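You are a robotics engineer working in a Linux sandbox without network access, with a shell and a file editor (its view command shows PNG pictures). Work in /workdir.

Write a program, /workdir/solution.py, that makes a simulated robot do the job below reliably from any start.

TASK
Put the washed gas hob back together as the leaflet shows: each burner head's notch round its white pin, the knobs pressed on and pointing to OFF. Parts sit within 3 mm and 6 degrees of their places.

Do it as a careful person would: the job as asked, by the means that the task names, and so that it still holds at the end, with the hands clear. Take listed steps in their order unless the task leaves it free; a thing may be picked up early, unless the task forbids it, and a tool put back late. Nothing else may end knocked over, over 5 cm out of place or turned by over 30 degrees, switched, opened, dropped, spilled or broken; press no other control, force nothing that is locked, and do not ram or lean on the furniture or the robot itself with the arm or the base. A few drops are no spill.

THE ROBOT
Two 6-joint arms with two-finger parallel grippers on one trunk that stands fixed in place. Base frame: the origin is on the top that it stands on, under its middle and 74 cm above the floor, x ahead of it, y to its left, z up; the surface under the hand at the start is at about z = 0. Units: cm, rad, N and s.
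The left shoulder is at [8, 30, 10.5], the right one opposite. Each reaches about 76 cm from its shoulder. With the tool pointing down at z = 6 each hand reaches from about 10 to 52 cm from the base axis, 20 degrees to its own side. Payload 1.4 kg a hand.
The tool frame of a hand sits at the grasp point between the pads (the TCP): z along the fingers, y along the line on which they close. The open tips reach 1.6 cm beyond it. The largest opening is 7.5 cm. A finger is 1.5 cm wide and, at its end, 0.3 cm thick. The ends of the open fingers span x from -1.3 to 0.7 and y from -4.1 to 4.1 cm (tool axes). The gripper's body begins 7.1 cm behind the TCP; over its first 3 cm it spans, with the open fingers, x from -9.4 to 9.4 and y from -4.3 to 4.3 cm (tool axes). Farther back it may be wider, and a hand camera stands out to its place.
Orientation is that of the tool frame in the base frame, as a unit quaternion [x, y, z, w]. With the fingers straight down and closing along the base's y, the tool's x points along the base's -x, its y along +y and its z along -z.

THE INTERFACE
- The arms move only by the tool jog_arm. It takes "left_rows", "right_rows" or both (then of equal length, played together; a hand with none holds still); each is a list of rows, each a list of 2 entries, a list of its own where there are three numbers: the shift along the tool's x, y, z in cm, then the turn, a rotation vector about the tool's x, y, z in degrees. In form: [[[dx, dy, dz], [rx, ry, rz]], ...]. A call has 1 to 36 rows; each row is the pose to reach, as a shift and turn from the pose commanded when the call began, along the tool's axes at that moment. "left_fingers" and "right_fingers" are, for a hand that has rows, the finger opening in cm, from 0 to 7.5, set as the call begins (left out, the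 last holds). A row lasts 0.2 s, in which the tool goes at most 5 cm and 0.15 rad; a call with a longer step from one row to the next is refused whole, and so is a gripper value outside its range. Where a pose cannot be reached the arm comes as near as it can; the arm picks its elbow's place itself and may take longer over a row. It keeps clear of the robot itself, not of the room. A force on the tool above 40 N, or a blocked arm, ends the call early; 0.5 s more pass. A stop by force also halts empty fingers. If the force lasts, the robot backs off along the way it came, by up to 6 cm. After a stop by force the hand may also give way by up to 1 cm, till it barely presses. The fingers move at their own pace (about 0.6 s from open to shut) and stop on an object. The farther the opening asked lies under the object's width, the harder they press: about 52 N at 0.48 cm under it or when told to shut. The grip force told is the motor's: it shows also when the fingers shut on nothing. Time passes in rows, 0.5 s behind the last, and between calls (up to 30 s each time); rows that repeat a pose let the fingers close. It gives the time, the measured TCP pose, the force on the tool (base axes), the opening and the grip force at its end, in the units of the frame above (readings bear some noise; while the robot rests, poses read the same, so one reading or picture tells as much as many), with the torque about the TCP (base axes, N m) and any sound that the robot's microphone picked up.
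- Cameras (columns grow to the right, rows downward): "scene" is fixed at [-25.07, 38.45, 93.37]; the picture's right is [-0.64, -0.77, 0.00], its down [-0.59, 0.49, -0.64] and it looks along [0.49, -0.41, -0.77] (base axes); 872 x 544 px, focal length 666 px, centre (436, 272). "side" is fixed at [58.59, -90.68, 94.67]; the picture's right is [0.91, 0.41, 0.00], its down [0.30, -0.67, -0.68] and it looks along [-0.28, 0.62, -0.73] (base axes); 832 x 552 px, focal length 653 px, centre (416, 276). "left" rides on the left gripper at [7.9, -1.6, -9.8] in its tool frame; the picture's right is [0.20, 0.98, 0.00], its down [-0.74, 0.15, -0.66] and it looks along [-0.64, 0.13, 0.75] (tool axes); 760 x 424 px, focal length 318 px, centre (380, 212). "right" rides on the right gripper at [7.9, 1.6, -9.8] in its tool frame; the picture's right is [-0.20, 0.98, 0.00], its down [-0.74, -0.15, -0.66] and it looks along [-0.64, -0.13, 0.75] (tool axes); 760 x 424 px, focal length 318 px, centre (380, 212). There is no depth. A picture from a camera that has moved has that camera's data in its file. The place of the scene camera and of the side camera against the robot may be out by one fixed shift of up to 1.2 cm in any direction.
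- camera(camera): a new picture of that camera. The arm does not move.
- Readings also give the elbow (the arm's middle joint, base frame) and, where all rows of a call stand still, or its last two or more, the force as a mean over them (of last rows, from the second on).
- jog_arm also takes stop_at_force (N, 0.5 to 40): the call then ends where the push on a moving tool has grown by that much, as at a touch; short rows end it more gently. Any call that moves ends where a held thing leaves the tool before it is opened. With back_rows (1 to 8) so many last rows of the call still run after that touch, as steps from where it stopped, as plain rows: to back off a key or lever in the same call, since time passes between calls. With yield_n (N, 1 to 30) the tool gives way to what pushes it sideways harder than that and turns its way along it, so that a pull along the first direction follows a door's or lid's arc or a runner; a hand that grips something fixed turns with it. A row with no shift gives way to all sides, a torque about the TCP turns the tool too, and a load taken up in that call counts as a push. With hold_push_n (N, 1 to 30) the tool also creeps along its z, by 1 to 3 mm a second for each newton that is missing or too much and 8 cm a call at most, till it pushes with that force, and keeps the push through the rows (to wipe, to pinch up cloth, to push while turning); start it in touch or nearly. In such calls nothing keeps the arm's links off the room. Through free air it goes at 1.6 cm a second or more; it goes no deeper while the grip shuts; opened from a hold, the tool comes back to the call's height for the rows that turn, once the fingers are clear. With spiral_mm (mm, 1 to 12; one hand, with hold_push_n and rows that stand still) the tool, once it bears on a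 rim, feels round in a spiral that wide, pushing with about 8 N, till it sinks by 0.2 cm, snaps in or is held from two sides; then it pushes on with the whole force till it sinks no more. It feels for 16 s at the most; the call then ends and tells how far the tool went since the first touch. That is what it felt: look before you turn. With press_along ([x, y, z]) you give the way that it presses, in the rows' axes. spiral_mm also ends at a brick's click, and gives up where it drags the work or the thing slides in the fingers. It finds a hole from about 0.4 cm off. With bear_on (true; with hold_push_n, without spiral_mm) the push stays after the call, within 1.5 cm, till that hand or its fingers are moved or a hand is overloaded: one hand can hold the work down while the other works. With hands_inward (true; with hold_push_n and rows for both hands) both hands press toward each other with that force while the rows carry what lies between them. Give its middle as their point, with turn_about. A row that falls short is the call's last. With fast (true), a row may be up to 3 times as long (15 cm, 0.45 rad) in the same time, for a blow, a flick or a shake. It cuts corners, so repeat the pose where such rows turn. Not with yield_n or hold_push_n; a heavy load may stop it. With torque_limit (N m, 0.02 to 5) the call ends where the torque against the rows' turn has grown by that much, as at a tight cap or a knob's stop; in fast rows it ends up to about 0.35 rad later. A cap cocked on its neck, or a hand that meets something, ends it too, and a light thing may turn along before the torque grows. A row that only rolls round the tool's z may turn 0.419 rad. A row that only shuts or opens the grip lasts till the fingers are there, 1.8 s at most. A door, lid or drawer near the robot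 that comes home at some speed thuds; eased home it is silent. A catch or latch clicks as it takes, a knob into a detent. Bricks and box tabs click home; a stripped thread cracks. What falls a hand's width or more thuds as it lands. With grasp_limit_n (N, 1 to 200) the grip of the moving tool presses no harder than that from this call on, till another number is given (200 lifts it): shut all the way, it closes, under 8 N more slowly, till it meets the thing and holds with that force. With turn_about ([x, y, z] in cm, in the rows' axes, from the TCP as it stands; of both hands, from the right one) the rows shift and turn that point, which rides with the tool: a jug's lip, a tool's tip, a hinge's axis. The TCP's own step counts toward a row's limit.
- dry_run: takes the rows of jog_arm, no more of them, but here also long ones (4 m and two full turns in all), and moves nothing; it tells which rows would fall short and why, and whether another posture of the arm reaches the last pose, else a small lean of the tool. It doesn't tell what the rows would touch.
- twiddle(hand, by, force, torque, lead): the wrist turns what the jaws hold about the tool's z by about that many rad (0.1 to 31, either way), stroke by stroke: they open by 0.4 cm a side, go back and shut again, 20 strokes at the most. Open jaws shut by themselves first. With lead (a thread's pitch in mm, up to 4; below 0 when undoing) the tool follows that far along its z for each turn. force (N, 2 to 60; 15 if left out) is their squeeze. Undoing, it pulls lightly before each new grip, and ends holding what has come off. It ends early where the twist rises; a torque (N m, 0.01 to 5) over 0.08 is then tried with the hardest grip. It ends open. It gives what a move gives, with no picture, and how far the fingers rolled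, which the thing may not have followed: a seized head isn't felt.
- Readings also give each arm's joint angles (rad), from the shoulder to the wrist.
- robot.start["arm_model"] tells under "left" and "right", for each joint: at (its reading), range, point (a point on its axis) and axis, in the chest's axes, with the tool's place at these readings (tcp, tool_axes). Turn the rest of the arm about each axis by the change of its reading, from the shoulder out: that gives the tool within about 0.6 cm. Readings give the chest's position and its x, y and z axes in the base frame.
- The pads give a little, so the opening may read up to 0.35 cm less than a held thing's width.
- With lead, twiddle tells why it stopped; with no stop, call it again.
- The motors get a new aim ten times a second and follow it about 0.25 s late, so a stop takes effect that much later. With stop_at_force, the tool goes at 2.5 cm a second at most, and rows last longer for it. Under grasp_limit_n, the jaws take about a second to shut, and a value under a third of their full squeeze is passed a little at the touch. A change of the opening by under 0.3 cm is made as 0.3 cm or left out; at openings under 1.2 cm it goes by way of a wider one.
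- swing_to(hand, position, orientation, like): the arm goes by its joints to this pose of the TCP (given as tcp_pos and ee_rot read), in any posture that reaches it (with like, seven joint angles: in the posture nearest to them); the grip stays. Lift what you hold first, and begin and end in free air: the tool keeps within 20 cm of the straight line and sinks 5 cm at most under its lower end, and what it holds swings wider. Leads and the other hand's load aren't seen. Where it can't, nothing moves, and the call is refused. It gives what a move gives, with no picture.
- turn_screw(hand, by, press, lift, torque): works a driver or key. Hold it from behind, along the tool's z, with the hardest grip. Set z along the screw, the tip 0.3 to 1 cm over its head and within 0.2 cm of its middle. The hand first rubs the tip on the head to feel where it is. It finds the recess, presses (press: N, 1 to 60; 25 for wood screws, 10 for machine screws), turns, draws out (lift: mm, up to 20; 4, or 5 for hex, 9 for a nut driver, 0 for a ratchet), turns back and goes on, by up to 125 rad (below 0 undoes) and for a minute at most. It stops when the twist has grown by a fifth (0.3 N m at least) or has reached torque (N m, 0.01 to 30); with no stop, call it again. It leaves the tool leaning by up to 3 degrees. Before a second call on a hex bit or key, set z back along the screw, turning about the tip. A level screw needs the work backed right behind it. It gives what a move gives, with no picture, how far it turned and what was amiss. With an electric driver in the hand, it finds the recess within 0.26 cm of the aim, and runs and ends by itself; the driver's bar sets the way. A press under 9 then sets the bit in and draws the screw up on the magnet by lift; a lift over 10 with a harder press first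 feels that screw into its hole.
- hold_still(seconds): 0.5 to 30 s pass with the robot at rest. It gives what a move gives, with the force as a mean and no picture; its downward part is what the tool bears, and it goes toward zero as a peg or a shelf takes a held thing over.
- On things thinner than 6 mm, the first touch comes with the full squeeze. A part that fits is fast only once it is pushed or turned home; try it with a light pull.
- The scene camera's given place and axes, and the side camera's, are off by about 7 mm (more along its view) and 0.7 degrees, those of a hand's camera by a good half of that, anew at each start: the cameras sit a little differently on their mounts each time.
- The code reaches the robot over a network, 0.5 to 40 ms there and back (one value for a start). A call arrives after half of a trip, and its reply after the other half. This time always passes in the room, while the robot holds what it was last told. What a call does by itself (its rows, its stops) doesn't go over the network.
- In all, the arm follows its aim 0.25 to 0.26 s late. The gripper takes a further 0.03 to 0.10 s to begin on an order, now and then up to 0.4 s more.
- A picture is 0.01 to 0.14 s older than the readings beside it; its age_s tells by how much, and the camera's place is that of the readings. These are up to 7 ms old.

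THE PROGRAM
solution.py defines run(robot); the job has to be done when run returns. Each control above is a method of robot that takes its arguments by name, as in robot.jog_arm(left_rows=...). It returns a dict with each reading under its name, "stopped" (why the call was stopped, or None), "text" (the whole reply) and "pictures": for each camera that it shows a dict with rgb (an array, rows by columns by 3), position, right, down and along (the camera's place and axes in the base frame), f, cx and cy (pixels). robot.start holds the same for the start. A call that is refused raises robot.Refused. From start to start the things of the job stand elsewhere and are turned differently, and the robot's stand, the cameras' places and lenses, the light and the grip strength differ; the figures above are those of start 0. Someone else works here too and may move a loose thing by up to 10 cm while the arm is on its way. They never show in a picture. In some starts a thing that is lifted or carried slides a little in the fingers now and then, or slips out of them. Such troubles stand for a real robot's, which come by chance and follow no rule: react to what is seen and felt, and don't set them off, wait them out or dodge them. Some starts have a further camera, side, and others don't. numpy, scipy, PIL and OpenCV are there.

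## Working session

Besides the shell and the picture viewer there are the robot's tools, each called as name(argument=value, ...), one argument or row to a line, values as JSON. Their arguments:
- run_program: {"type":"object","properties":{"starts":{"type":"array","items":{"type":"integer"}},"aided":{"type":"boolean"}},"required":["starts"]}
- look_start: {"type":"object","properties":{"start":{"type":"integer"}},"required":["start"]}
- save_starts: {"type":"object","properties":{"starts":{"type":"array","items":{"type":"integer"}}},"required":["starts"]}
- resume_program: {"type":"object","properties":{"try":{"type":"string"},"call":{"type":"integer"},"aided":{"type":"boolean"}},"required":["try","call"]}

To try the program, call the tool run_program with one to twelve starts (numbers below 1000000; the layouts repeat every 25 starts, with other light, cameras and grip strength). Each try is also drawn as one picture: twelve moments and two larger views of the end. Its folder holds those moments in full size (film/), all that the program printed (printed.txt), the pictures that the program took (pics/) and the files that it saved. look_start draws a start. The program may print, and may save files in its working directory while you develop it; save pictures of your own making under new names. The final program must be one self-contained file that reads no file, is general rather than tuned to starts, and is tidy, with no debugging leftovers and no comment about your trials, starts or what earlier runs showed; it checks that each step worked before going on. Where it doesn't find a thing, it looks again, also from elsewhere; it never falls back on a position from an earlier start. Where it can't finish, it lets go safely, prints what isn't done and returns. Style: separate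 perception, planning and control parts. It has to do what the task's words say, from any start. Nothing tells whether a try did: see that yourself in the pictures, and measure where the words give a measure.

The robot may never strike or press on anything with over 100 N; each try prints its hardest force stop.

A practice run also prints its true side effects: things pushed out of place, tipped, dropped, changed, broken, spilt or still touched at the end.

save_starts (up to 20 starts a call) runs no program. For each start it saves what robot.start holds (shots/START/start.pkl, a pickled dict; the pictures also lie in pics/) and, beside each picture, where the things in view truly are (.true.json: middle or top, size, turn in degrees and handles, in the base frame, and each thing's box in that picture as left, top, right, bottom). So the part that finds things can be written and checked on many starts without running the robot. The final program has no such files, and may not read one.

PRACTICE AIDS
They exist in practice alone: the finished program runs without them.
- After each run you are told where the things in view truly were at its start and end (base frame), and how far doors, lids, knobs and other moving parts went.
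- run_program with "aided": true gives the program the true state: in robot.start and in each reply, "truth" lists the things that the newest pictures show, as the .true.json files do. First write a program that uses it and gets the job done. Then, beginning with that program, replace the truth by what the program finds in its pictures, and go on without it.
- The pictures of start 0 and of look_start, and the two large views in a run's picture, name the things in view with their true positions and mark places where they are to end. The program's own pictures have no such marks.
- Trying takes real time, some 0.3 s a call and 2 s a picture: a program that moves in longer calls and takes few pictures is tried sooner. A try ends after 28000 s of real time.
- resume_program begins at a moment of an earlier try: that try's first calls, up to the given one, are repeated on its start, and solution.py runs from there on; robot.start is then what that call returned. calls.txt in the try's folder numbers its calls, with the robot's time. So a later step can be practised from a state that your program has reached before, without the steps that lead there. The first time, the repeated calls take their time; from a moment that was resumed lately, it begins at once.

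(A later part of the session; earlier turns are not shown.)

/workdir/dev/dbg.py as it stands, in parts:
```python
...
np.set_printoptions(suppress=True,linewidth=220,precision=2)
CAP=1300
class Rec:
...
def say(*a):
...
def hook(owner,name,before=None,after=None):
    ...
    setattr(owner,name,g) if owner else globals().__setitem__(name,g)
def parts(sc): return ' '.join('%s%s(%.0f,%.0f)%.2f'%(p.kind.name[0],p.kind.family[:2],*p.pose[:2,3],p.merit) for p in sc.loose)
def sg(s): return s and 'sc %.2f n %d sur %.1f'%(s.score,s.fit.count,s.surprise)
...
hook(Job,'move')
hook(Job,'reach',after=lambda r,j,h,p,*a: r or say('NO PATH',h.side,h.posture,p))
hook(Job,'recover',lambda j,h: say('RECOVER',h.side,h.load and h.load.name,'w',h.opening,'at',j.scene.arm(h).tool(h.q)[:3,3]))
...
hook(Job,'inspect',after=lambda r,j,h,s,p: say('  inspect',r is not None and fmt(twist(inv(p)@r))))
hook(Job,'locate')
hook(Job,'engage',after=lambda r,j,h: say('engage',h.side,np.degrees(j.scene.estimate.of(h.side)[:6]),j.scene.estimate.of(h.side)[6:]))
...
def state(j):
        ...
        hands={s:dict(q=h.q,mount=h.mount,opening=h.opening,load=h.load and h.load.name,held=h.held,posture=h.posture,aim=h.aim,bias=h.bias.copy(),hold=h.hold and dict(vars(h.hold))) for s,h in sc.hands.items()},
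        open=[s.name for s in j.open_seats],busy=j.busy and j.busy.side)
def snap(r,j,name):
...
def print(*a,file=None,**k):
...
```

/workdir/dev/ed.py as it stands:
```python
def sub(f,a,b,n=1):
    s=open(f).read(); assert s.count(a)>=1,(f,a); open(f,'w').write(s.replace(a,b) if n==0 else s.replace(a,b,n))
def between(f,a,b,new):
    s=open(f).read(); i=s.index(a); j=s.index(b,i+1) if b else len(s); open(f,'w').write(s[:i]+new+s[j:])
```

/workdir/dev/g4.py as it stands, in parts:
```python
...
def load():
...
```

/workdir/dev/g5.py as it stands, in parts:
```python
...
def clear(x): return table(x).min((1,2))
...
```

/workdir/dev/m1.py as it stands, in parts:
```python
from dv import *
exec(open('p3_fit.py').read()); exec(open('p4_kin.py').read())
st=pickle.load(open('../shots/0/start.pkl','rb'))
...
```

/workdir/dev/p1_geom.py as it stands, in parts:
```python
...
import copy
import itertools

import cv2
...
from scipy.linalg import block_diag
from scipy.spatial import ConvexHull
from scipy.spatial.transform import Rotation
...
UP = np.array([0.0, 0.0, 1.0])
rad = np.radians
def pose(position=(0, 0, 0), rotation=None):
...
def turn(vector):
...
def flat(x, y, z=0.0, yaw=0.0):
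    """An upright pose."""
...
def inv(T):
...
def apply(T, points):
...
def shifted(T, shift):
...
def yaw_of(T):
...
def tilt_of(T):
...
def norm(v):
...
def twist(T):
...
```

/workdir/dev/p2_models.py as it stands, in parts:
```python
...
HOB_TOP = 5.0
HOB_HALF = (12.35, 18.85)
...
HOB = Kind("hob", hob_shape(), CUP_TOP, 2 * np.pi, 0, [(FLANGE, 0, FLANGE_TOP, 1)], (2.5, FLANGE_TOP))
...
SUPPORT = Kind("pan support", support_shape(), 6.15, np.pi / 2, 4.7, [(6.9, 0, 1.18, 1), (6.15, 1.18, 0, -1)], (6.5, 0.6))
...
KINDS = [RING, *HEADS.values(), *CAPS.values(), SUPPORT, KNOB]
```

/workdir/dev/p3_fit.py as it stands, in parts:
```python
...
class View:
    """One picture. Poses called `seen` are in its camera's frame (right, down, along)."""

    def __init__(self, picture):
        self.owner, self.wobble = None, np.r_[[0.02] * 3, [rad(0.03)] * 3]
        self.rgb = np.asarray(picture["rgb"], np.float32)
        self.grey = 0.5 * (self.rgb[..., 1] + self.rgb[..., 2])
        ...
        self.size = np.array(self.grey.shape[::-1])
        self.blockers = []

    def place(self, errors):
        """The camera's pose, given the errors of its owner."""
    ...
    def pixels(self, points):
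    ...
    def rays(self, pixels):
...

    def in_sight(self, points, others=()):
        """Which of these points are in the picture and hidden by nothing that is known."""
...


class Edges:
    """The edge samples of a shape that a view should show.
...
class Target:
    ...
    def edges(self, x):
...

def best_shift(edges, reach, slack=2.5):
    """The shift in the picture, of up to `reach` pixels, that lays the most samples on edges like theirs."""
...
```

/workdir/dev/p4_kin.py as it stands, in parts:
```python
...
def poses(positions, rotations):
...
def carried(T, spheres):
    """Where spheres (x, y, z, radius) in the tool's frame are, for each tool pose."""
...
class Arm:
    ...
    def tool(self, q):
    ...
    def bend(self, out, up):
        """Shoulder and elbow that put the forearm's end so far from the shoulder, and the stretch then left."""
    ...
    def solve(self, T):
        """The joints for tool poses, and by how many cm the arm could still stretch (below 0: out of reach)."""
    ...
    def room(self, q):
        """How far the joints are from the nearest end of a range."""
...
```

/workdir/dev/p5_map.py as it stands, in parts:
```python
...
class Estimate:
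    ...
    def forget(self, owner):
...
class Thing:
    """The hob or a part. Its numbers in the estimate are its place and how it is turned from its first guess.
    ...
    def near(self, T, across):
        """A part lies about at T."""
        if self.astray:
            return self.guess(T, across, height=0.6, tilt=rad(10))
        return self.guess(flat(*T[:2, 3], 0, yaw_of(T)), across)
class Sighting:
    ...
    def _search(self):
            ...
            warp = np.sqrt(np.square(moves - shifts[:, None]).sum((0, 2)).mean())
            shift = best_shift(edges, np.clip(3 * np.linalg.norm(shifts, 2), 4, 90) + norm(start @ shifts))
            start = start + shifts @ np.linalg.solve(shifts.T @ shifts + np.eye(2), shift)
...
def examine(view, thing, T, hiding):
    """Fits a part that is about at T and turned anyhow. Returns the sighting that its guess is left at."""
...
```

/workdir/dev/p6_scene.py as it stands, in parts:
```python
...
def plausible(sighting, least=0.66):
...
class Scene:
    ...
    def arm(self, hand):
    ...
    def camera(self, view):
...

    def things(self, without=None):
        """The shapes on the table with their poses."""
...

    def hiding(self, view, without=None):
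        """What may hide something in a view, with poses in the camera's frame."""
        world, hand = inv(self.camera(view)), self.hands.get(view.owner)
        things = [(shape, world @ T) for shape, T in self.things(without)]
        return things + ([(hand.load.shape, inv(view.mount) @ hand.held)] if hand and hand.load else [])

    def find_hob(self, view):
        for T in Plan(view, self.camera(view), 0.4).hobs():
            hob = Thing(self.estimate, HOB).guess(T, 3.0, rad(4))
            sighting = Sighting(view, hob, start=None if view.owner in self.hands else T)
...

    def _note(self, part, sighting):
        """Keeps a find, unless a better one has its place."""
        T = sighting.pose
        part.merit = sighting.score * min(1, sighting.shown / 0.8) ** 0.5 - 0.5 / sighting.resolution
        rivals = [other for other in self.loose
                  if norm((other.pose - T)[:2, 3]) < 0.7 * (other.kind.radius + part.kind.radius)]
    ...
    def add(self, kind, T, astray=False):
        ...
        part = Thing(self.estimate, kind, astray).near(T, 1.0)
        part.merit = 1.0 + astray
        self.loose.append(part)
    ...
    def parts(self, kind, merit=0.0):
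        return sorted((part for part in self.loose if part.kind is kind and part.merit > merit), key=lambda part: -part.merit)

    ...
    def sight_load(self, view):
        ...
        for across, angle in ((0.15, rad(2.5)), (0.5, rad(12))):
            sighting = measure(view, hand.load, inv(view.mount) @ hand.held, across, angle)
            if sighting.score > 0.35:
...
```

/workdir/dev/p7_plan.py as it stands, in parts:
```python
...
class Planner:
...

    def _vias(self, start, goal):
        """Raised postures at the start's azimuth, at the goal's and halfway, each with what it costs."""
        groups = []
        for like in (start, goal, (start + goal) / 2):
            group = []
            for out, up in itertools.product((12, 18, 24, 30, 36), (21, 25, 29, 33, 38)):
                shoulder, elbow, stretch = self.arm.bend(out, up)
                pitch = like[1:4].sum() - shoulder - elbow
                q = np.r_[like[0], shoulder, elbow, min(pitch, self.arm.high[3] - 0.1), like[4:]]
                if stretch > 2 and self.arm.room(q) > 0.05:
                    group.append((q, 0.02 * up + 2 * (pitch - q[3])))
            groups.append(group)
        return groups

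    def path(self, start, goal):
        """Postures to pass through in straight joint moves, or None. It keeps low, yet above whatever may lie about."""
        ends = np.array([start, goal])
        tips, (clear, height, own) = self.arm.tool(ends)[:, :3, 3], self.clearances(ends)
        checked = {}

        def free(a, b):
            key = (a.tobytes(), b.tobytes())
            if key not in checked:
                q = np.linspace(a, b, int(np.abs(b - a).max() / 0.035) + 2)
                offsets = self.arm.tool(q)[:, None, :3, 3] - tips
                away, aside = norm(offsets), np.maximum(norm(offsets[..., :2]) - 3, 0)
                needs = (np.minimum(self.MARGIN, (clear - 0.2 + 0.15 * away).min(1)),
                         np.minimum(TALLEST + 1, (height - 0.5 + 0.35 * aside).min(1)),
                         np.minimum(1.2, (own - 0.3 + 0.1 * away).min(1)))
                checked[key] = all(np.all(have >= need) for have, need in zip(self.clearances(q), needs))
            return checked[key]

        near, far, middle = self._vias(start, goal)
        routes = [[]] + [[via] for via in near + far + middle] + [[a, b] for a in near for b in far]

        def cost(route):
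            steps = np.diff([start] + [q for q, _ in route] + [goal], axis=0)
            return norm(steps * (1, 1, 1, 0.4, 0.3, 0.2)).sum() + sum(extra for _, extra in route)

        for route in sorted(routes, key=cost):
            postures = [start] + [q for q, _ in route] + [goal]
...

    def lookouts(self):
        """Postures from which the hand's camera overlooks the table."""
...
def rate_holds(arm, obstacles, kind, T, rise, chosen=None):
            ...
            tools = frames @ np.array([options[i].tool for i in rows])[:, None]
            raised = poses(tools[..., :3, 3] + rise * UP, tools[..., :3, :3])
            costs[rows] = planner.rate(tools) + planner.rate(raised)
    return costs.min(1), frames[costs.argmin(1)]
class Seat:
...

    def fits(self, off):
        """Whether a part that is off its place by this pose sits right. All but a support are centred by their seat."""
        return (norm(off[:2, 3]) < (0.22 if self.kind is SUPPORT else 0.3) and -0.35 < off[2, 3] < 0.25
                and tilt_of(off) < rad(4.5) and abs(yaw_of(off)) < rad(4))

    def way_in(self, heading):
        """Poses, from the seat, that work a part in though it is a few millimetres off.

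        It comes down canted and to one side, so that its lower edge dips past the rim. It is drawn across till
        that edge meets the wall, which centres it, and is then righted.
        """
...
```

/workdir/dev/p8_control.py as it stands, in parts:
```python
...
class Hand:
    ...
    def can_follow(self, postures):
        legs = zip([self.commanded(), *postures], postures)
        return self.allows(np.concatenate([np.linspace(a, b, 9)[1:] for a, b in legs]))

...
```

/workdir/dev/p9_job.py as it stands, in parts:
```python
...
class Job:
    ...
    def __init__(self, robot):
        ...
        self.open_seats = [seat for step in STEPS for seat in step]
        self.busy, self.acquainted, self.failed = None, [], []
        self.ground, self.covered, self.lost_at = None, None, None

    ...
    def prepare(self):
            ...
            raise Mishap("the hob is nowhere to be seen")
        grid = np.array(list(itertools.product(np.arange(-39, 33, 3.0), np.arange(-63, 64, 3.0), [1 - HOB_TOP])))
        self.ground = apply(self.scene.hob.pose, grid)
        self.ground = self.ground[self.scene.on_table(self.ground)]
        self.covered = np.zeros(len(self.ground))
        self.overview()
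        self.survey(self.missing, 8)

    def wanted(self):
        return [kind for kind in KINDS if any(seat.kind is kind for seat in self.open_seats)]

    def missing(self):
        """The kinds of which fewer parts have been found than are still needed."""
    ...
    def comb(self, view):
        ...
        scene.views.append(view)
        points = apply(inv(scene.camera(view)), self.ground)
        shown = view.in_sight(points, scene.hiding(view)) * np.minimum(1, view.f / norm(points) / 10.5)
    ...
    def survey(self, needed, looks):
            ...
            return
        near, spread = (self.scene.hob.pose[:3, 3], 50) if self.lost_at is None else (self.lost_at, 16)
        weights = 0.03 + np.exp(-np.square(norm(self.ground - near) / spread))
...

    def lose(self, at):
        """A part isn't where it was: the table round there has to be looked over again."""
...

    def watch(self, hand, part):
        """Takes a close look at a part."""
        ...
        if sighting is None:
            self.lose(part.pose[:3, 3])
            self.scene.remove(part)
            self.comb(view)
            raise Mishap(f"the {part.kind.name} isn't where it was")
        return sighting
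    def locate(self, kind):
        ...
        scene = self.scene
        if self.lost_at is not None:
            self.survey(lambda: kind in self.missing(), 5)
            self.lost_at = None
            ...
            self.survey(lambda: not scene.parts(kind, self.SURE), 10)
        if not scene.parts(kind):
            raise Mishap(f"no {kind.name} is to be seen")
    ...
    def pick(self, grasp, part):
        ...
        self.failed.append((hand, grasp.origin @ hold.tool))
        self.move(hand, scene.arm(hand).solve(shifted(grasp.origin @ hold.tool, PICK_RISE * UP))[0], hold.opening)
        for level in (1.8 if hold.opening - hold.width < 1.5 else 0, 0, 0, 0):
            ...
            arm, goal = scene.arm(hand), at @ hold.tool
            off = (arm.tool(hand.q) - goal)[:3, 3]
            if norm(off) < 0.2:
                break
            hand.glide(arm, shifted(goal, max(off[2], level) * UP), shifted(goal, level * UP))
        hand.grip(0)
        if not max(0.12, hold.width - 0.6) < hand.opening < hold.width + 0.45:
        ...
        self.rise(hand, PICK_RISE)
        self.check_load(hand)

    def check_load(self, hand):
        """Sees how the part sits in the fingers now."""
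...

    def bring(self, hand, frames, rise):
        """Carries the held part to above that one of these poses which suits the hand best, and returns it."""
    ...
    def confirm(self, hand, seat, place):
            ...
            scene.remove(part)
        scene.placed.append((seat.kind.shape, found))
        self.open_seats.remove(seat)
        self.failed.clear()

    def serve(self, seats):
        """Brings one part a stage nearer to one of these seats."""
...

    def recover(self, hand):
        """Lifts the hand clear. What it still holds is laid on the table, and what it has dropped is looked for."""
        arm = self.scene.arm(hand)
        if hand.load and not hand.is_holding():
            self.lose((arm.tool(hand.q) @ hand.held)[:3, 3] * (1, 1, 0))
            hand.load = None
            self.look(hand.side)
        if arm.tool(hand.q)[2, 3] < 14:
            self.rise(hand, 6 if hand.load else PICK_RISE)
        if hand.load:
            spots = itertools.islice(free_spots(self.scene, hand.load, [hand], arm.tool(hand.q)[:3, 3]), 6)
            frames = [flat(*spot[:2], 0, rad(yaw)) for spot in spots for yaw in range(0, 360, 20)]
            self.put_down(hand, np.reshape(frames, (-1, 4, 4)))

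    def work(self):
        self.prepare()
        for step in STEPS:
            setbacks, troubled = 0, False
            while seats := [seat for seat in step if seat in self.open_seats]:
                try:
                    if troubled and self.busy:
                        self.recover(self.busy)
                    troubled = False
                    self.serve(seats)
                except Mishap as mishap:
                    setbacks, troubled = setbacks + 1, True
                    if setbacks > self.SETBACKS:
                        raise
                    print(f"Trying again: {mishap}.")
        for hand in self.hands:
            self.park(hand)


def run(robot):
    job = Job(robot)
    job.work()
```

```bash
cd /workdir/dev; cat > /tmp/e.py <<'E'
from ed import *
sub('p1_geom.py','from scipy.spatial import','from scipy.sparse.csgraph import dijkstra\nfrom scipy.spatial import')
sub('p1_geom.py','import itertools\n','import functools\nimport itertools\n')
between('p7_plan.py','''    def _vias(''','''    def lookouts(''','''    def _vias(self, start, goal):
        """Postures to pass through, each with what it costs: raised ones, and dearer ones strewn round both ends."""
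        vias = []
        for like, out, up in itertools.product((start, goal, (start + goal) / 2), range(12, 37, 6), range(21, 38, 4)):
            shoulder, elbow, stretch = self.arm.bend(out, up)
            pitch = like[1:4].sum() - shoulder - elbow
            kept = min(pitch, self.arm.high[3] - 0.1)
            if stretch > 2:
                vias.append([like[0], shoulder, elbow, kept, *like[4:], 0.02 * up + 2 * (pitch - kept)])
        strewn = np.random.default_rng(0).normal((0, -0.15, -0.1, 0, 0, 0), (0.15, 0.2, 0.2, 0.25, 0.2, 0.3), (40, 6))
        vias = np.r_[vias, np.c_[np.r_[start + strewn, goal + strewn], np.ones(80)]]
        vias = vias[(self.arm.room(vias[:, :6]) > 0.05) & (vias[:, 2] > -1.1)]
        return vias[:, :6], vias[:, 6]

    def path(self, start, goal):
        """Postures to pass through in straight joint moves, or None. It keeps low, yet above whatever may lie about."""
        ends = np.array([start, goal])
        tips, (clear, height, own) = self.arm.tool(ends)[:, :3, 3], self.clearances(ends)

        def allowed(q):
            offsets = self.arm.tool(q)[:, None, :3, 3] - tips
            away, aside = norm(offsets), np.maximum(norm(offsets[..., :2]) - 3, 0)
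            needs = (np.minimum(self.MARGIN, (clear - 0.2 + 0.15 * away).min(1)),
                     np.minimum(TALLEST + 1, (height - 0.5 + 0.35 * aside).min(1)),
                     np.minimum(1.2, (own - 0.3 + 0.1 * away).min(1)))
            return np.all(np.greater_equal(self.clearances(q), needs), axis=0)

        @functools.cache
        def free(i, j):
            return allowed(np.linspace(nodes[i], nodes[j], int(np.abs(nodes[j] - nodes[i]).max() / 0.035) + 2)).all()

        vias, tolls = self._vias(start, goal)
        usable = allowed(vias)
        nodes = np.r_[ends, vias[usable]]
        costs = norm((nodes[:, None] - nodes) * (1, 1, 1, 0.4, 0.3, 0.2)) + np.r_[0.1, 0.1, tolls[usable]]
        for _ in range(600):
            route, before = [1], dijkstra(costs, indices=0, return_predecessors=True)[1]
            if before[1] < 0:
                break
            while route[0]:
                route.insert(0, before[route[0]])
            blocked = [leg for leg in zip(route, route[1:]) if not free(*leg)]
            if not blocked:
                return nodes[route[1:]]
            costs[tuple(zip(*blocked))] = np.inf
        return None

''')
sub('p8_control.py','np.linspace(a, b, 9)[1:] for a, b in legs','np.linspace(a, b, 1 + 24 // len(postures))[1:] for a, b in legs')
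# gauge: hob first, then the load with its surroundings
between('p6_scene.py','''    def hiding(self''','''    def find_hob''','''    def hiding(self, view, without=None):
        """What may hide something in a view, with poses in the camera's frame."""
        world, hand = inv(self.camera(view)), self.hands.get(view.owner)
        things = [(shape, world @ T) for shape, T in self.things(without)]
        if hand and hand.load and without is not hand:
            things.append((hand.load.shape, inv(view.mount) @ hand.held))
        return things

''')
sub('p6_scene.py','hand.held, across, angle)','hand.held, across, angle, self.hiding(view, hand))')
between('p9_job.py','''    def check_load''','''    def bring''','''    def check_load(self, hand, view):
        """Sees how the part sits in the fingers now."""
        held = self.scene.sight_load(view) if hand.is_holding() else None
        if held is None:
            raise Mishap(f"the {hand.load.name} isn't seen in the fingers")
        hand.held = held

    def gauge(self, hand, place):
        """Looks at the hob and the held part. Gives the tool's pose that has the part at `place`, and how far off it is."""
        view = self.look(hand.side)
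        sighting = self.scene.sight_hob(view)
        self.check_load(hand, view)
        if sighting is None:
            raise Mishap("the hob doesn't show well")
        return sighting.pose @ place @ inv(hand.held), twist(inv(sighting.seen @ place) @ inv(hand.mount) @ hand.held)

''')
sub('p9_job.py','self.check_load(hand)\n','self.check_load(hand, self.look(hand.side))\n',0)
between('p7_plan.py','''    def fits(self, off)''','''    def way_in''','''    def fits(self, off):
        """Whether a part that is off its place by this pose sits right. All but a support are centred by their seat."""
        return (norm(off[:2, 3]) < (0.22 if self.kind is SUPPORT else 0.3) and -0.35 < off[2, 3] < 0.22
                and tilt_of(off) < rad(2.4 if self.kind.radius > 5 else 4.5) and abs(yaw_of(off)) < rad(4))

    def settled(self, off):
        """Where in its seat a part most likely lies that is seen to be off it by this pose."""
        return flat(*off[:2, 3] * (0.8 if self.kind is SUPPORT else 0.3), 0, yaw_of(off))

''')
sub('p9_job.py','scene.placed.append((seat.kind.shape, found))','scene.placed.append((seat.kind.shape, place @ seat.settled(inv(place) @ found)))')
sub('dbg.py',"r or say('NO PATH',h.side,h.posture,p)","r or say('NO PATH',h.side,p)")
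E
PYTHONPATH=. python3 /tmp/e.py; ls ../runs/017*/snaps.pkl; cat > s12.py <<'E'
from rv import *
for name,p,side,a,b in [('017_start3',63,'right',[-0.11,-0.76,0.85,1.25,0.24,-0.85],[0.17,-0.56,0.87,1.22,0.04,-0.79]),('017_start3',204,'right',[0,.27,-.12,1.12,-.31,.66],[-1.1,-.12,.46,.82,0,-.12]),('017_start3',204,'right',[0,.27,-.12,1.12,-.31,.66],[1.28,.42,-.17,.91,.03,-.18]),('017_start7',169,'right',[1.49,.32,.04,.76,.24,-.55],[1.47,.68,-.39,1.25,.03,1.72])]:
    try: j,v=restore(name,p)
    except Exception as e: print(name,e); continue
    h=j.scene.hands[side]; P=planner_for(j.scene,h); t=time.time(); print(np.array(P.clearances(np.array([a,b]))).T,P.path(np.array(a),np.array(b)),time.time()-t)
E
python3 s12.py
```

```text
../runs/017_start1/snaps.pkl
../runs/017_start3/snaps.pkl
../runs/017_start4/snaps.pkl
../runs/017_start6/snaps.pkl
../runs/017_start7/snaps.pkl
../runs/017_start8/snaps.pkl
[[ 5.06  7.62  0.18]
 [ 3.04  5.36 -0.55]] [[ 0.17 -0.56  0.87  1.22  0.04 -0.79]] 0.017726421356201172
[[ 1.12  7.63 21.62]
 [ 3.95  3.95  9.53]] None 0.7817373275756836
[[ 1.12  7.63 21.62]
 [ 4.09  4.09  9.23]] None 0.9761886596679688
[[ 4.41  7.28  5.33]
 [ 1.65  4.36 -1.32]] [[ 1.45  0.48 -0.15  0.58  0.29 -0.24]
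 [ 1.47  0.68 -0.39  1.25  0.03  1.72]] 0.12672996520996094
```

```bash
cd /workdir/dev; cat > s12.py <<'E'
from rv import *
j,v=restore('017_start3',204); h=j.scene.hands['right']; P=planner_for(j.scene,h); a=np.array([0,.27,-.12,1.12,-.31,.66]); b=np.array([-1.1,-.12,.46,.82,0,-.12])
T=P.arm.tool(a); print(T[:3,3],twist(inv(j.scene.hob.pose)@T@h.held)); pts=carried(T,P.spheres)
for sh,S in P.obstacles:
    d=sh.distance(S,pts)-P.spheres[:,3]
    if d.min()<4: print(next((k.name for k in KINDS+[HOB] if k.shape is sh),'leaflet' if sh is LEAFLET else '?'),d.min(),P.spheres[d.argmin()])
V,t=P._vias(a,b); c=np.array(P.clearances(V)).T; print(len(V),(c[:,0]>2).sum())
for d in (.1,.2,.3): print(P.clearances(a+[0,-d,0,0,0,0]))
E
python3 s12.py
```

```text
[ 43.56 -32.13  14.02] [ 3.61 -9.34  2.73  0.   -0.01 -0.78]
hob 1.3057933171142386 [ 7.66 -2.41  3.49  0.  ]
spill ring 1.3026663492378405 [-0.86  0.01  7.33  0.  ]
small burner head 1.1227238157131212 [ 7.66 -2.41  3.49  0.  ]
small burner cap 1.4922845179812942 [2.28 0.02 5.91 0.  ]
148 95
(np.float64(1.7703916142812328), np.float64(10.39442197212341), np.float64(21.6191167820194))
(np.float64(4.697592591527963), np.float64(13.151797239626875), np.float64(21.619116782019404))
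(np.float64(6.0884835444472065), np.float64(15.87902116168606), np.float64(21.619116782019404))
```

```bash
cd /workdir/dev; cat > /tmp/e.py <<'E'
from ed import *
between('p3_fit.py','''def best_shift(''',None,'''def best_shift(edges, reach):
    """The shift in the picture, of up to `reach` pixels, that lays the most samples on edges like theirs.

    Gives the shift and the share of the samples that it lays well.
    """
    view, reach = edges[0].view, min(int(reach), View.BORDER)
    at, normal, sign = (np.concatenate([getattr(e, name) for e in edges]) for name in ("at", "normal", "sign"))
    heading = np.arctan2(normal[:, 1], normal[:, 0]) + np.pi * (sign < 0)
    sectors = np.round(heading / (np.pi / 8)).astype(int) % np.where(sign == 0, 8, 16) + 16 * (sign == 0)
    v, u = np.mgrid[-reach:reach + 1, -reach:reach + 1]
    total = np.zeros(u.shape, np.float32)
    for sector, (left, top) in zip(sectors, np.round(at).astype(int) + View.BORDER - reach):
        total += view.layer(sector)[top:top + len(u), left:left + len(u)]
    best = (total * (1 - 0.15 * (u * u + v * v) / reach ** 2)).argmax()
    return np.array([u.flat[best], v.flat[best]], float), total.flat[best] / (len(at) + 3)


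''')
sub('p3_fit.py','''(right, down, along)."""

''','''(right, down, along)."""

    BORDER = 90

''')
sub('p3_fit.py','''        self.blockers = []

    def place''','''        self.blockers, self.layers = [], {}

    def place''')
sub('p3_fit.py','''    def in_sight(self''','''    def layer(self, sector):
        """Where edges lie that get brighter towards one of 16 directions; from 16 on, of either sign. It has a border."""
        if sector not in self.layers:
            smooth, level = cv2.GaussianBlur(self.grey, (0, 0), 1.0), cv2.blur(self.grey, (9, 9)) + 30
            gx, gy = (cv2.Sobel(smooth, cv2.CV_32F, *d, ksize=3) / (4 * level) for d in ((1, 0), (0, 1)))
            size = np.hypot(gx, gy) + 1e-6
            facing = (gx * np.cos(sector * np.pi / 8) + gy * np.sin(sector * np.pi / 8)) / size
            layer = (np.abs(facing) if sector >= 16 else np.maximum(facing, 0)) ** 8 * np.minimum(size / 0.12, 1)
            layer = cv2.dilate(layer.astype(np.float32), cv2.getStructuringElement(cv2.MORPH_ELLIPSE, (5, 5)))
            self.layers[sector] = np.pad(cv2.GaussianBlur(layer, (0, 0), 1.25), self.BORDER).astype(np.float16)
        return self.layers[sector]

    def in_sight(self''')
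sub('p5_map.py','''shift = best_shift(edges, np.clip(3 * np.linalg.norm(shifts, 2), 4, 90) + norm(start @ shifts))''','''shift = best_shift(edges, max(3 * np.linalg.norm(shifts, 2), 4) + norm(start @ shifts))[0]''')
E
PYTHONPATH=. python3 /tmp/e.py; grep -n "pinned(self" -A5 p3_fit.py; python3 - <<'E'
import numpy as np,time
for dt in (np.float16,np.float32,np.uint8):
    a=np.ones((600,900),dt); t=np.zeros((121,121),np.float32); s=time.time()
    for i in range(2000): t+=a[5:126,7:128]
    print(dt,(time.time()-s)/2000*1e6,'us')
E
```

```text
28:    def pinned(self, camera):
29-        """The same view, with its camera's pose taken as known."""
30-        view = View.__new__(View)
31-        view.__dict__.update(self.__dict__, owner=None, told=camera, wobble=np.full(6, 1e-4))
32-        return view
33-
<class 'numpy.float16'> 27.391433715820312 us
<class 'numpy.float32'> 3.838419914245605 us
<class 'numpy.uint8'> 4.050850868225098 us
```

```bash
cd /workdir/dev; cat > /tmp/e.py <<'E'
from ed import *
sub('p3_fit.py','''np.pad(cv2.GaussianBlur(layer, (0, 0), 1.25), self.BORDER).astype(np.float16)''','''np.pad(cv2.GaussianBlur(layer, (0, 0), 1.25), self.BORDER)''')
sub('p5_map.py','height=0.6, tilt=rad(10))','height=1.2, tilt=rad(12))')
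sub('p6_scene.py','''    def _note(self''','''    def search_astray(self, view, kind, near):
        """Looks for a part that may lie askew, on the table or on the hob, within two hands' widths of a place."""
        camera, hiding, bare = self.camera(view), self.hiding(view), copy.copy(view)
        bare.blockers, found = [], []
        spots = np.array([(x, y, z) for x in range(-20, 21, 5) for y in range(-20, 21, 5) for z in (0, 5, 7.5)
                          if np.hypot(x, y) < 23]) + (*near[:2], 0)
        inside = (np.abs(apply(inv(self.hob.pose), spots)[:, :2]) - HOB_HALF).max(1)
        spots = spots[np.where(spots[:, 2] > 0, inside < 1, inside > -1)]
        tips = [np.zeros(3)] + [turn((0, 0, rad(a)))[:, 0] * rad(tilt) for tilt in (14, 32) for a in range(0, 360, 45)]
        for spot, tip in itertools.product(spots[view.in_sight(apply(inv(camera), spots + UP))], tips):
            seen = inv(camera) @ pose(spot + UP * norm(tip) * kind.radius * (0.3 if kind.radius < 5 else 1), turn(tip))
            edges = Edges(bare, kind.shape, seen, tags=("outline", "rim", "recess"))
            if len(edges.at) > 0.6 * edges.total:
                shift, share = best_shift([edges], 3.6 * view.f / seen[2, 3])
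                ray = view.rays(view.pixels(seen[None, :3, 3]) + shift)[0]
                found.append((share, camera @ pose(ray * seen[2, 3], seen[:3, :3])))
        tried = [T[:3, 3] for shape, T in self.things() if shape is kind.shape] * 3
        found = [T for share, T in sorted(found, key=lambda each: -each[0]) if share > 0.4]
        for T in itertools.islice((T for T in found if sum(norm(T[:3, 3] - at) < 2 for at in tried) < 3), 12):
            tried.append(T[:3, 3])
            part = Thing(self.estimate, kind, astray=True)
            sighting = examine(view, part, T, hiding)
            self.estimate.forget(part)
            if plausible(sighting, 0.6) and self.rests(kind, sighting.pose):
                self._note(part, sighting)

    def rests(self, kind, T):
        """Whether a part at T would lie on something, and within nothing."""
        points = apply(T, kind.shape.samples[:, :3])
        gaps = np.min([points[:, 2]] + [shape.distance(place, points) for shape, place in self.things()], axis=0)
        twins = [place for shape, place in self.things() if shape is kind.shape and norm((place - T)[:3, 3]) < 1.5]
        return -1.2 < gaps.min() < 2.2 and not twins

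    def _note(self''')
sub('p6_scene.py','''0.5 - 0.5 / sighting.resolution
''','''0.5 - 0.5 / sighting.resolution - 0.04 * part.astray
''')
# job
sub('p9_job.py','self.ground, self.covered, self.lost_at = None, None, None','self.ground, self.covered, self.lost, self.lost_at = None, None, None, None')
between('p9_job.py','''        grid = np.array(list(itertools.product(np.arange(-39''','''        self.overview()''','''        grid = np.array(list(itertools.product(np.arange(-39, 33, 3.0), np.arange(-63, 64, 3.0), [1 - HOB_TOP])))
        on_hob = np.all(np.abs(grid[:, :2]) < HOB_HALF, axis=1)
        self.ground = apply(self.scene.hob.pose, grid + np.outer(on_hob, HOB_TOP * UP))
        self.ground = self.ground[on_hob | self.scene.on_table(self.ground)]
        self.covered = 1.0 * (self.ground[:, 2] > HOB_TOP)
''')
between('p9_job.py','''    def wanted(''','''    def missing(''','')
between('p9_job.py','''        scene.sight_hob(view)
        scene.search''','''        points = apply(inv(scene.camera(view)), self.ground)''','''        scene.sight_hob(view)
        missing = self.missing()
        scene.search(view, missing)
        if self.lost in missing:
            scene.search_astray(view, self.lost, self.lost_at)
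        scene.keep(view)
''')
sub('p6_scene.py','''    def things(self''','''    def keep(self, view):
        """Keeps a view, to tell later where the table is bare."""
        view.layers.clear()
        self.views = self.views[-24:] + [view]

    def things(self''')
sub('p9_job.py','50) if self.lost_at is None else (self.lost_at, 16)','50) if self.lost is None else (self.lost_at, 16)')
between('p9_job.py','''    def lose(self''','''    def watch(''','''    def lose(self, kind, at):
        """A part isn't where it was: the table and the hob round there have to be looked over again."""
        self.lost, self.lost_at = kind, at * (1, 1, 0)
        self.covered[norm(self.ground - self.lost_at) < 25] = 0

''')
sub('p9_job.py','self.lose(part.pose[:3, 3])','self.lose(part.kind, part.pose[:3, 3])')
between('p9_job.py','''        if self.lost_at is not None:
            self.survey''','''        if not scene.parts(kind):''','''        if self.lost is kind:
            self.survey(lambda: kind in self.missing(), 5)
        if not scene.parts(kind, self.SURE):
            self.covered[:] = 0
            self.overview()
            self.survey(lambda: not scene.parts(kind, self.SURE), 10)
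''')
between('p9_job.py','''    def recover(''',None,'''    def recover(self, hand):
        """Lifts the hand clear. What it still holds is laid on the table, and what it has dropped is looked for."""
        scene, tool = self.scene, self.scene.arm(hand).tool(hand.q)
        dropped = hand.load and not hand.is_holding()
        if dropped:
            self.lose(hand.load, (tool @ hand.held)[:3, 3])
            hand.load = None
        if planner_for(scene, hand).clearances(hand.q[None])[0] < 3:
            self.rise(hand, 6 if hand.load else PICK_RISE)
        if dropped:
            hand.grip(7.5)
            self.comb(self.look(hand.side))
        if hand.load:
            spots = itertools.islice(free_spots(scene, hand.load, [hand], tool[:3, 3]), 10)
            frames = [flat(*spot[:2], 0, rad(yaw)) for spot in spots for yaw in range(0, 360, 20)]
            self.put_down(hand, np.array(frames + [self.taken_from]))

    def let_go(self, hand):
        """Lowers the held part straight down onto whatever is under it, and lets it go."""
        planner = planner_for(self.scene, hand)
        tools = np.array([shifted(planner.arm.tool(hand.q), -depth * UP) for depth in np.arange(0, 40, 0.3)])
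        goal = tools[np.argmin(planner.clearances(planner.arm.solve(tools)[0])[0] > 0.3)]
        with contextlib.suppress(Mishap):
            hand.follow(hand.line(planner.arm, [goal], 1.5), 0.3)
        at = (planner.arm.tool(hand.q) @ hand.held)[:3, 3]
        self.lose(self.release(hand), at)

    def work(self):
        """Goes through the leaflet's steps. A step that fails is tried again, in another way if there is one."""
        self.prepare()
        for step in STEPS:
            setbacks = 0
            while seats := [seat for seat in step if seat in self.open_seats]:
                try:
                    self.serve(seats)
                except Mishap as mishap:
                    setbacks += 1
                    if setbacks > self.SETBACKS:
                        raise
                    print(f"Trying again: {mishap}.")
                    self.free_hand()

    def free_hand(self):
        """Leaves the hand in use empty and clear of things."""
        for remedy in (self.recover, self.recover, self.let_go, self.let_go) if self.busy else ():
            with contextlib.suppress(Mishap):
                if remedy == self.recover or self.busy.load:
                    remedy(self.busy)
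                return

    def finish(self):
        """Draws both arms back, and says what isn't done."""
        self.free_hand()
        for hand in self.hands if self.scene.hob else ():
            with contextlib.suppress(Mishap):
                self.park(hand)
        for seat in self.open_seats:
            print(f"Not done: {seat.name} isn't in its place.")


def run(robot):
    job = Job(robot)
    try:
        job.work()
    except Mishap as mishap:
        print(f"Giving up: {mishap}.")
    job.finish()
''')
sub('p9_job.py','''        scene.remove(part)
        hand.load, hand.held''','''        scene.remove(part)
        self.taken_from = flat(*at[:2, 3], 0, yaw_of(at))
        hand.load, hand.held''')
sub('p9_job.py','self.busy, self.acquainted, self.failed = None, [], []','self.busy, self.acquainted, self.failed, self.taken_from = None, [], [], None')
sub('p9_job.py','''        self.failed.clear()
''','''        self.failed.clear()
        self.lost = self.lost if self.lost in self.missing() else None
''')
# approach along the part's own axis
sub('p9_job.py','solve(shifted(grasp.origin @ hold.tool, PICK_RISE * UP))[0]','solve(grasp.origin @ pose(PICK_RISE * UP) @ hold.tool)[0]')
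sub('p9_job.py','''            off = (arm.tool(hand.q) - goal)[:3, 3]
''','''            off = (arm.tool(hand.q) - goal)[:3, 3] @ at[:3, :3]
''')
sub('p9_job.py','''            hand.glide(arm, shifted(goal, max(off[2], level) * UP), shifted(goal, level * UP))
        hand.grip(0)''','''            hand.glide(arm, *(shifted(goal, height * at[:3, 2]) for height in (max(off[2], level), level)))
        hand.grip(0)''')
sub('p7_plan.py','''            raised = poses(tools[..., :3, 3] + rise * UP, tools[..., :3, :3])
            costs[rows]''','''            raised = poses(tools[..., :3, 3] + rise * T[:3, 2], tools[..., :3, :3])
            costs[rows]''')
sub('p6_scene.py','''key=lambda part: -part.merit)''','''key=lambda part: -part.merit - part.astray)''')
sub('p6_scene.py','part.merit = 1.0 + astray','part.merit = 1.0')
sub('dbg.py',"open=[s.name for s in j.open_seats],","lost=(j.lost and j.lost.name,j.lost_at),open=[s.name for s in j.open_seats],")
sub('dbg.py',"p.kind.family[:2],*p.pose[:2,3],p.merit)","p.kind.family[:2]+'*'*p.astray,*p.pose[:2,3],p.merit)")
sub('dbg.py',"hook(Job,'locate')","hook(Job,'locate'); hook(Job,'free_hand'); hook(Job,'let_go',lambda j,h: say('LET GO')); hook(Job,'rise'); hook(Hand,'play')")
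sub('dbg.py',"CAP=1300","CAP=1500")
E
PYTHONPATH=. python3 /tmp/e.py; python3 build.py dbg.py; python3 -c "
import sys; sys.path.insert(0,'/workdir'); import solution"; rm -f trace.txt
```

```text
2308 lines
```

```bash
cd /workdir; ls; ls dev; wc -l solution.py dev/p*_*.py dev/dbg.py; ls -d */ | head -30
```

```text
dev
pics
runs
shots
solution.py
start0
tl.py
an1.py
an2.py
an3.py
an4.py
bak
build.py
bundle.py
c1.py
c1b.py
c2.py
d1.py
d2.py
d3.py
dbg.py
dims.pkl
dims2.pkl
dims2a.pkl
dv.py
e1.py
ed.py
ex1.py
ex2.py
ex3.py
ex4.py
f1.py
finger.pkl
g1.py
g10.py
g2.py
g3.py
g4.py
g5.py
g6.py
g7.py
g8.py
g9.py
gf.py
gm.py
h1.py
h2.py
hobs.pkl
k1.py
k2.py
k3.py
k4.py
k5.py
k6.py
k7.py
kin.py
lib.py
m1.py
m2.py
mont.py
only.py
ov.py
p1_geom.py
p2_models.py
p3_fit.py
p4_kin.py
p5_map.py
p6_scene.py
p7_plan.py
p8_control.py
p9_job.py
replay.py
rv.py
s1.py
s10.py
s11.py
s12.py
s2.py
s3.py
s4.py
s5.py
s6.py
s7.py
s8.py
s9.py
sc.pkl
sc.py
sc2.py
sm
snap.py
t1.py
tl2.py
tr
v1.py
w1.py
x1.py
x2.py
x3.py
  2308 solution.py
   229 dev/p1_geom.py
   178 dev/p2_models.py
   220 dev/p3_fit.py
   156 dev/p4_kin.py
   266 dev/p5_map.py
   232 dev/p6_scene.py
   365 dev/p7_plan.py
   168 dev/p8_control.py
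   408 dev/p9_job.py
    78 dev/dbg.py
  4608 total
dev/
pics/
runs/
shots/
start0/
```

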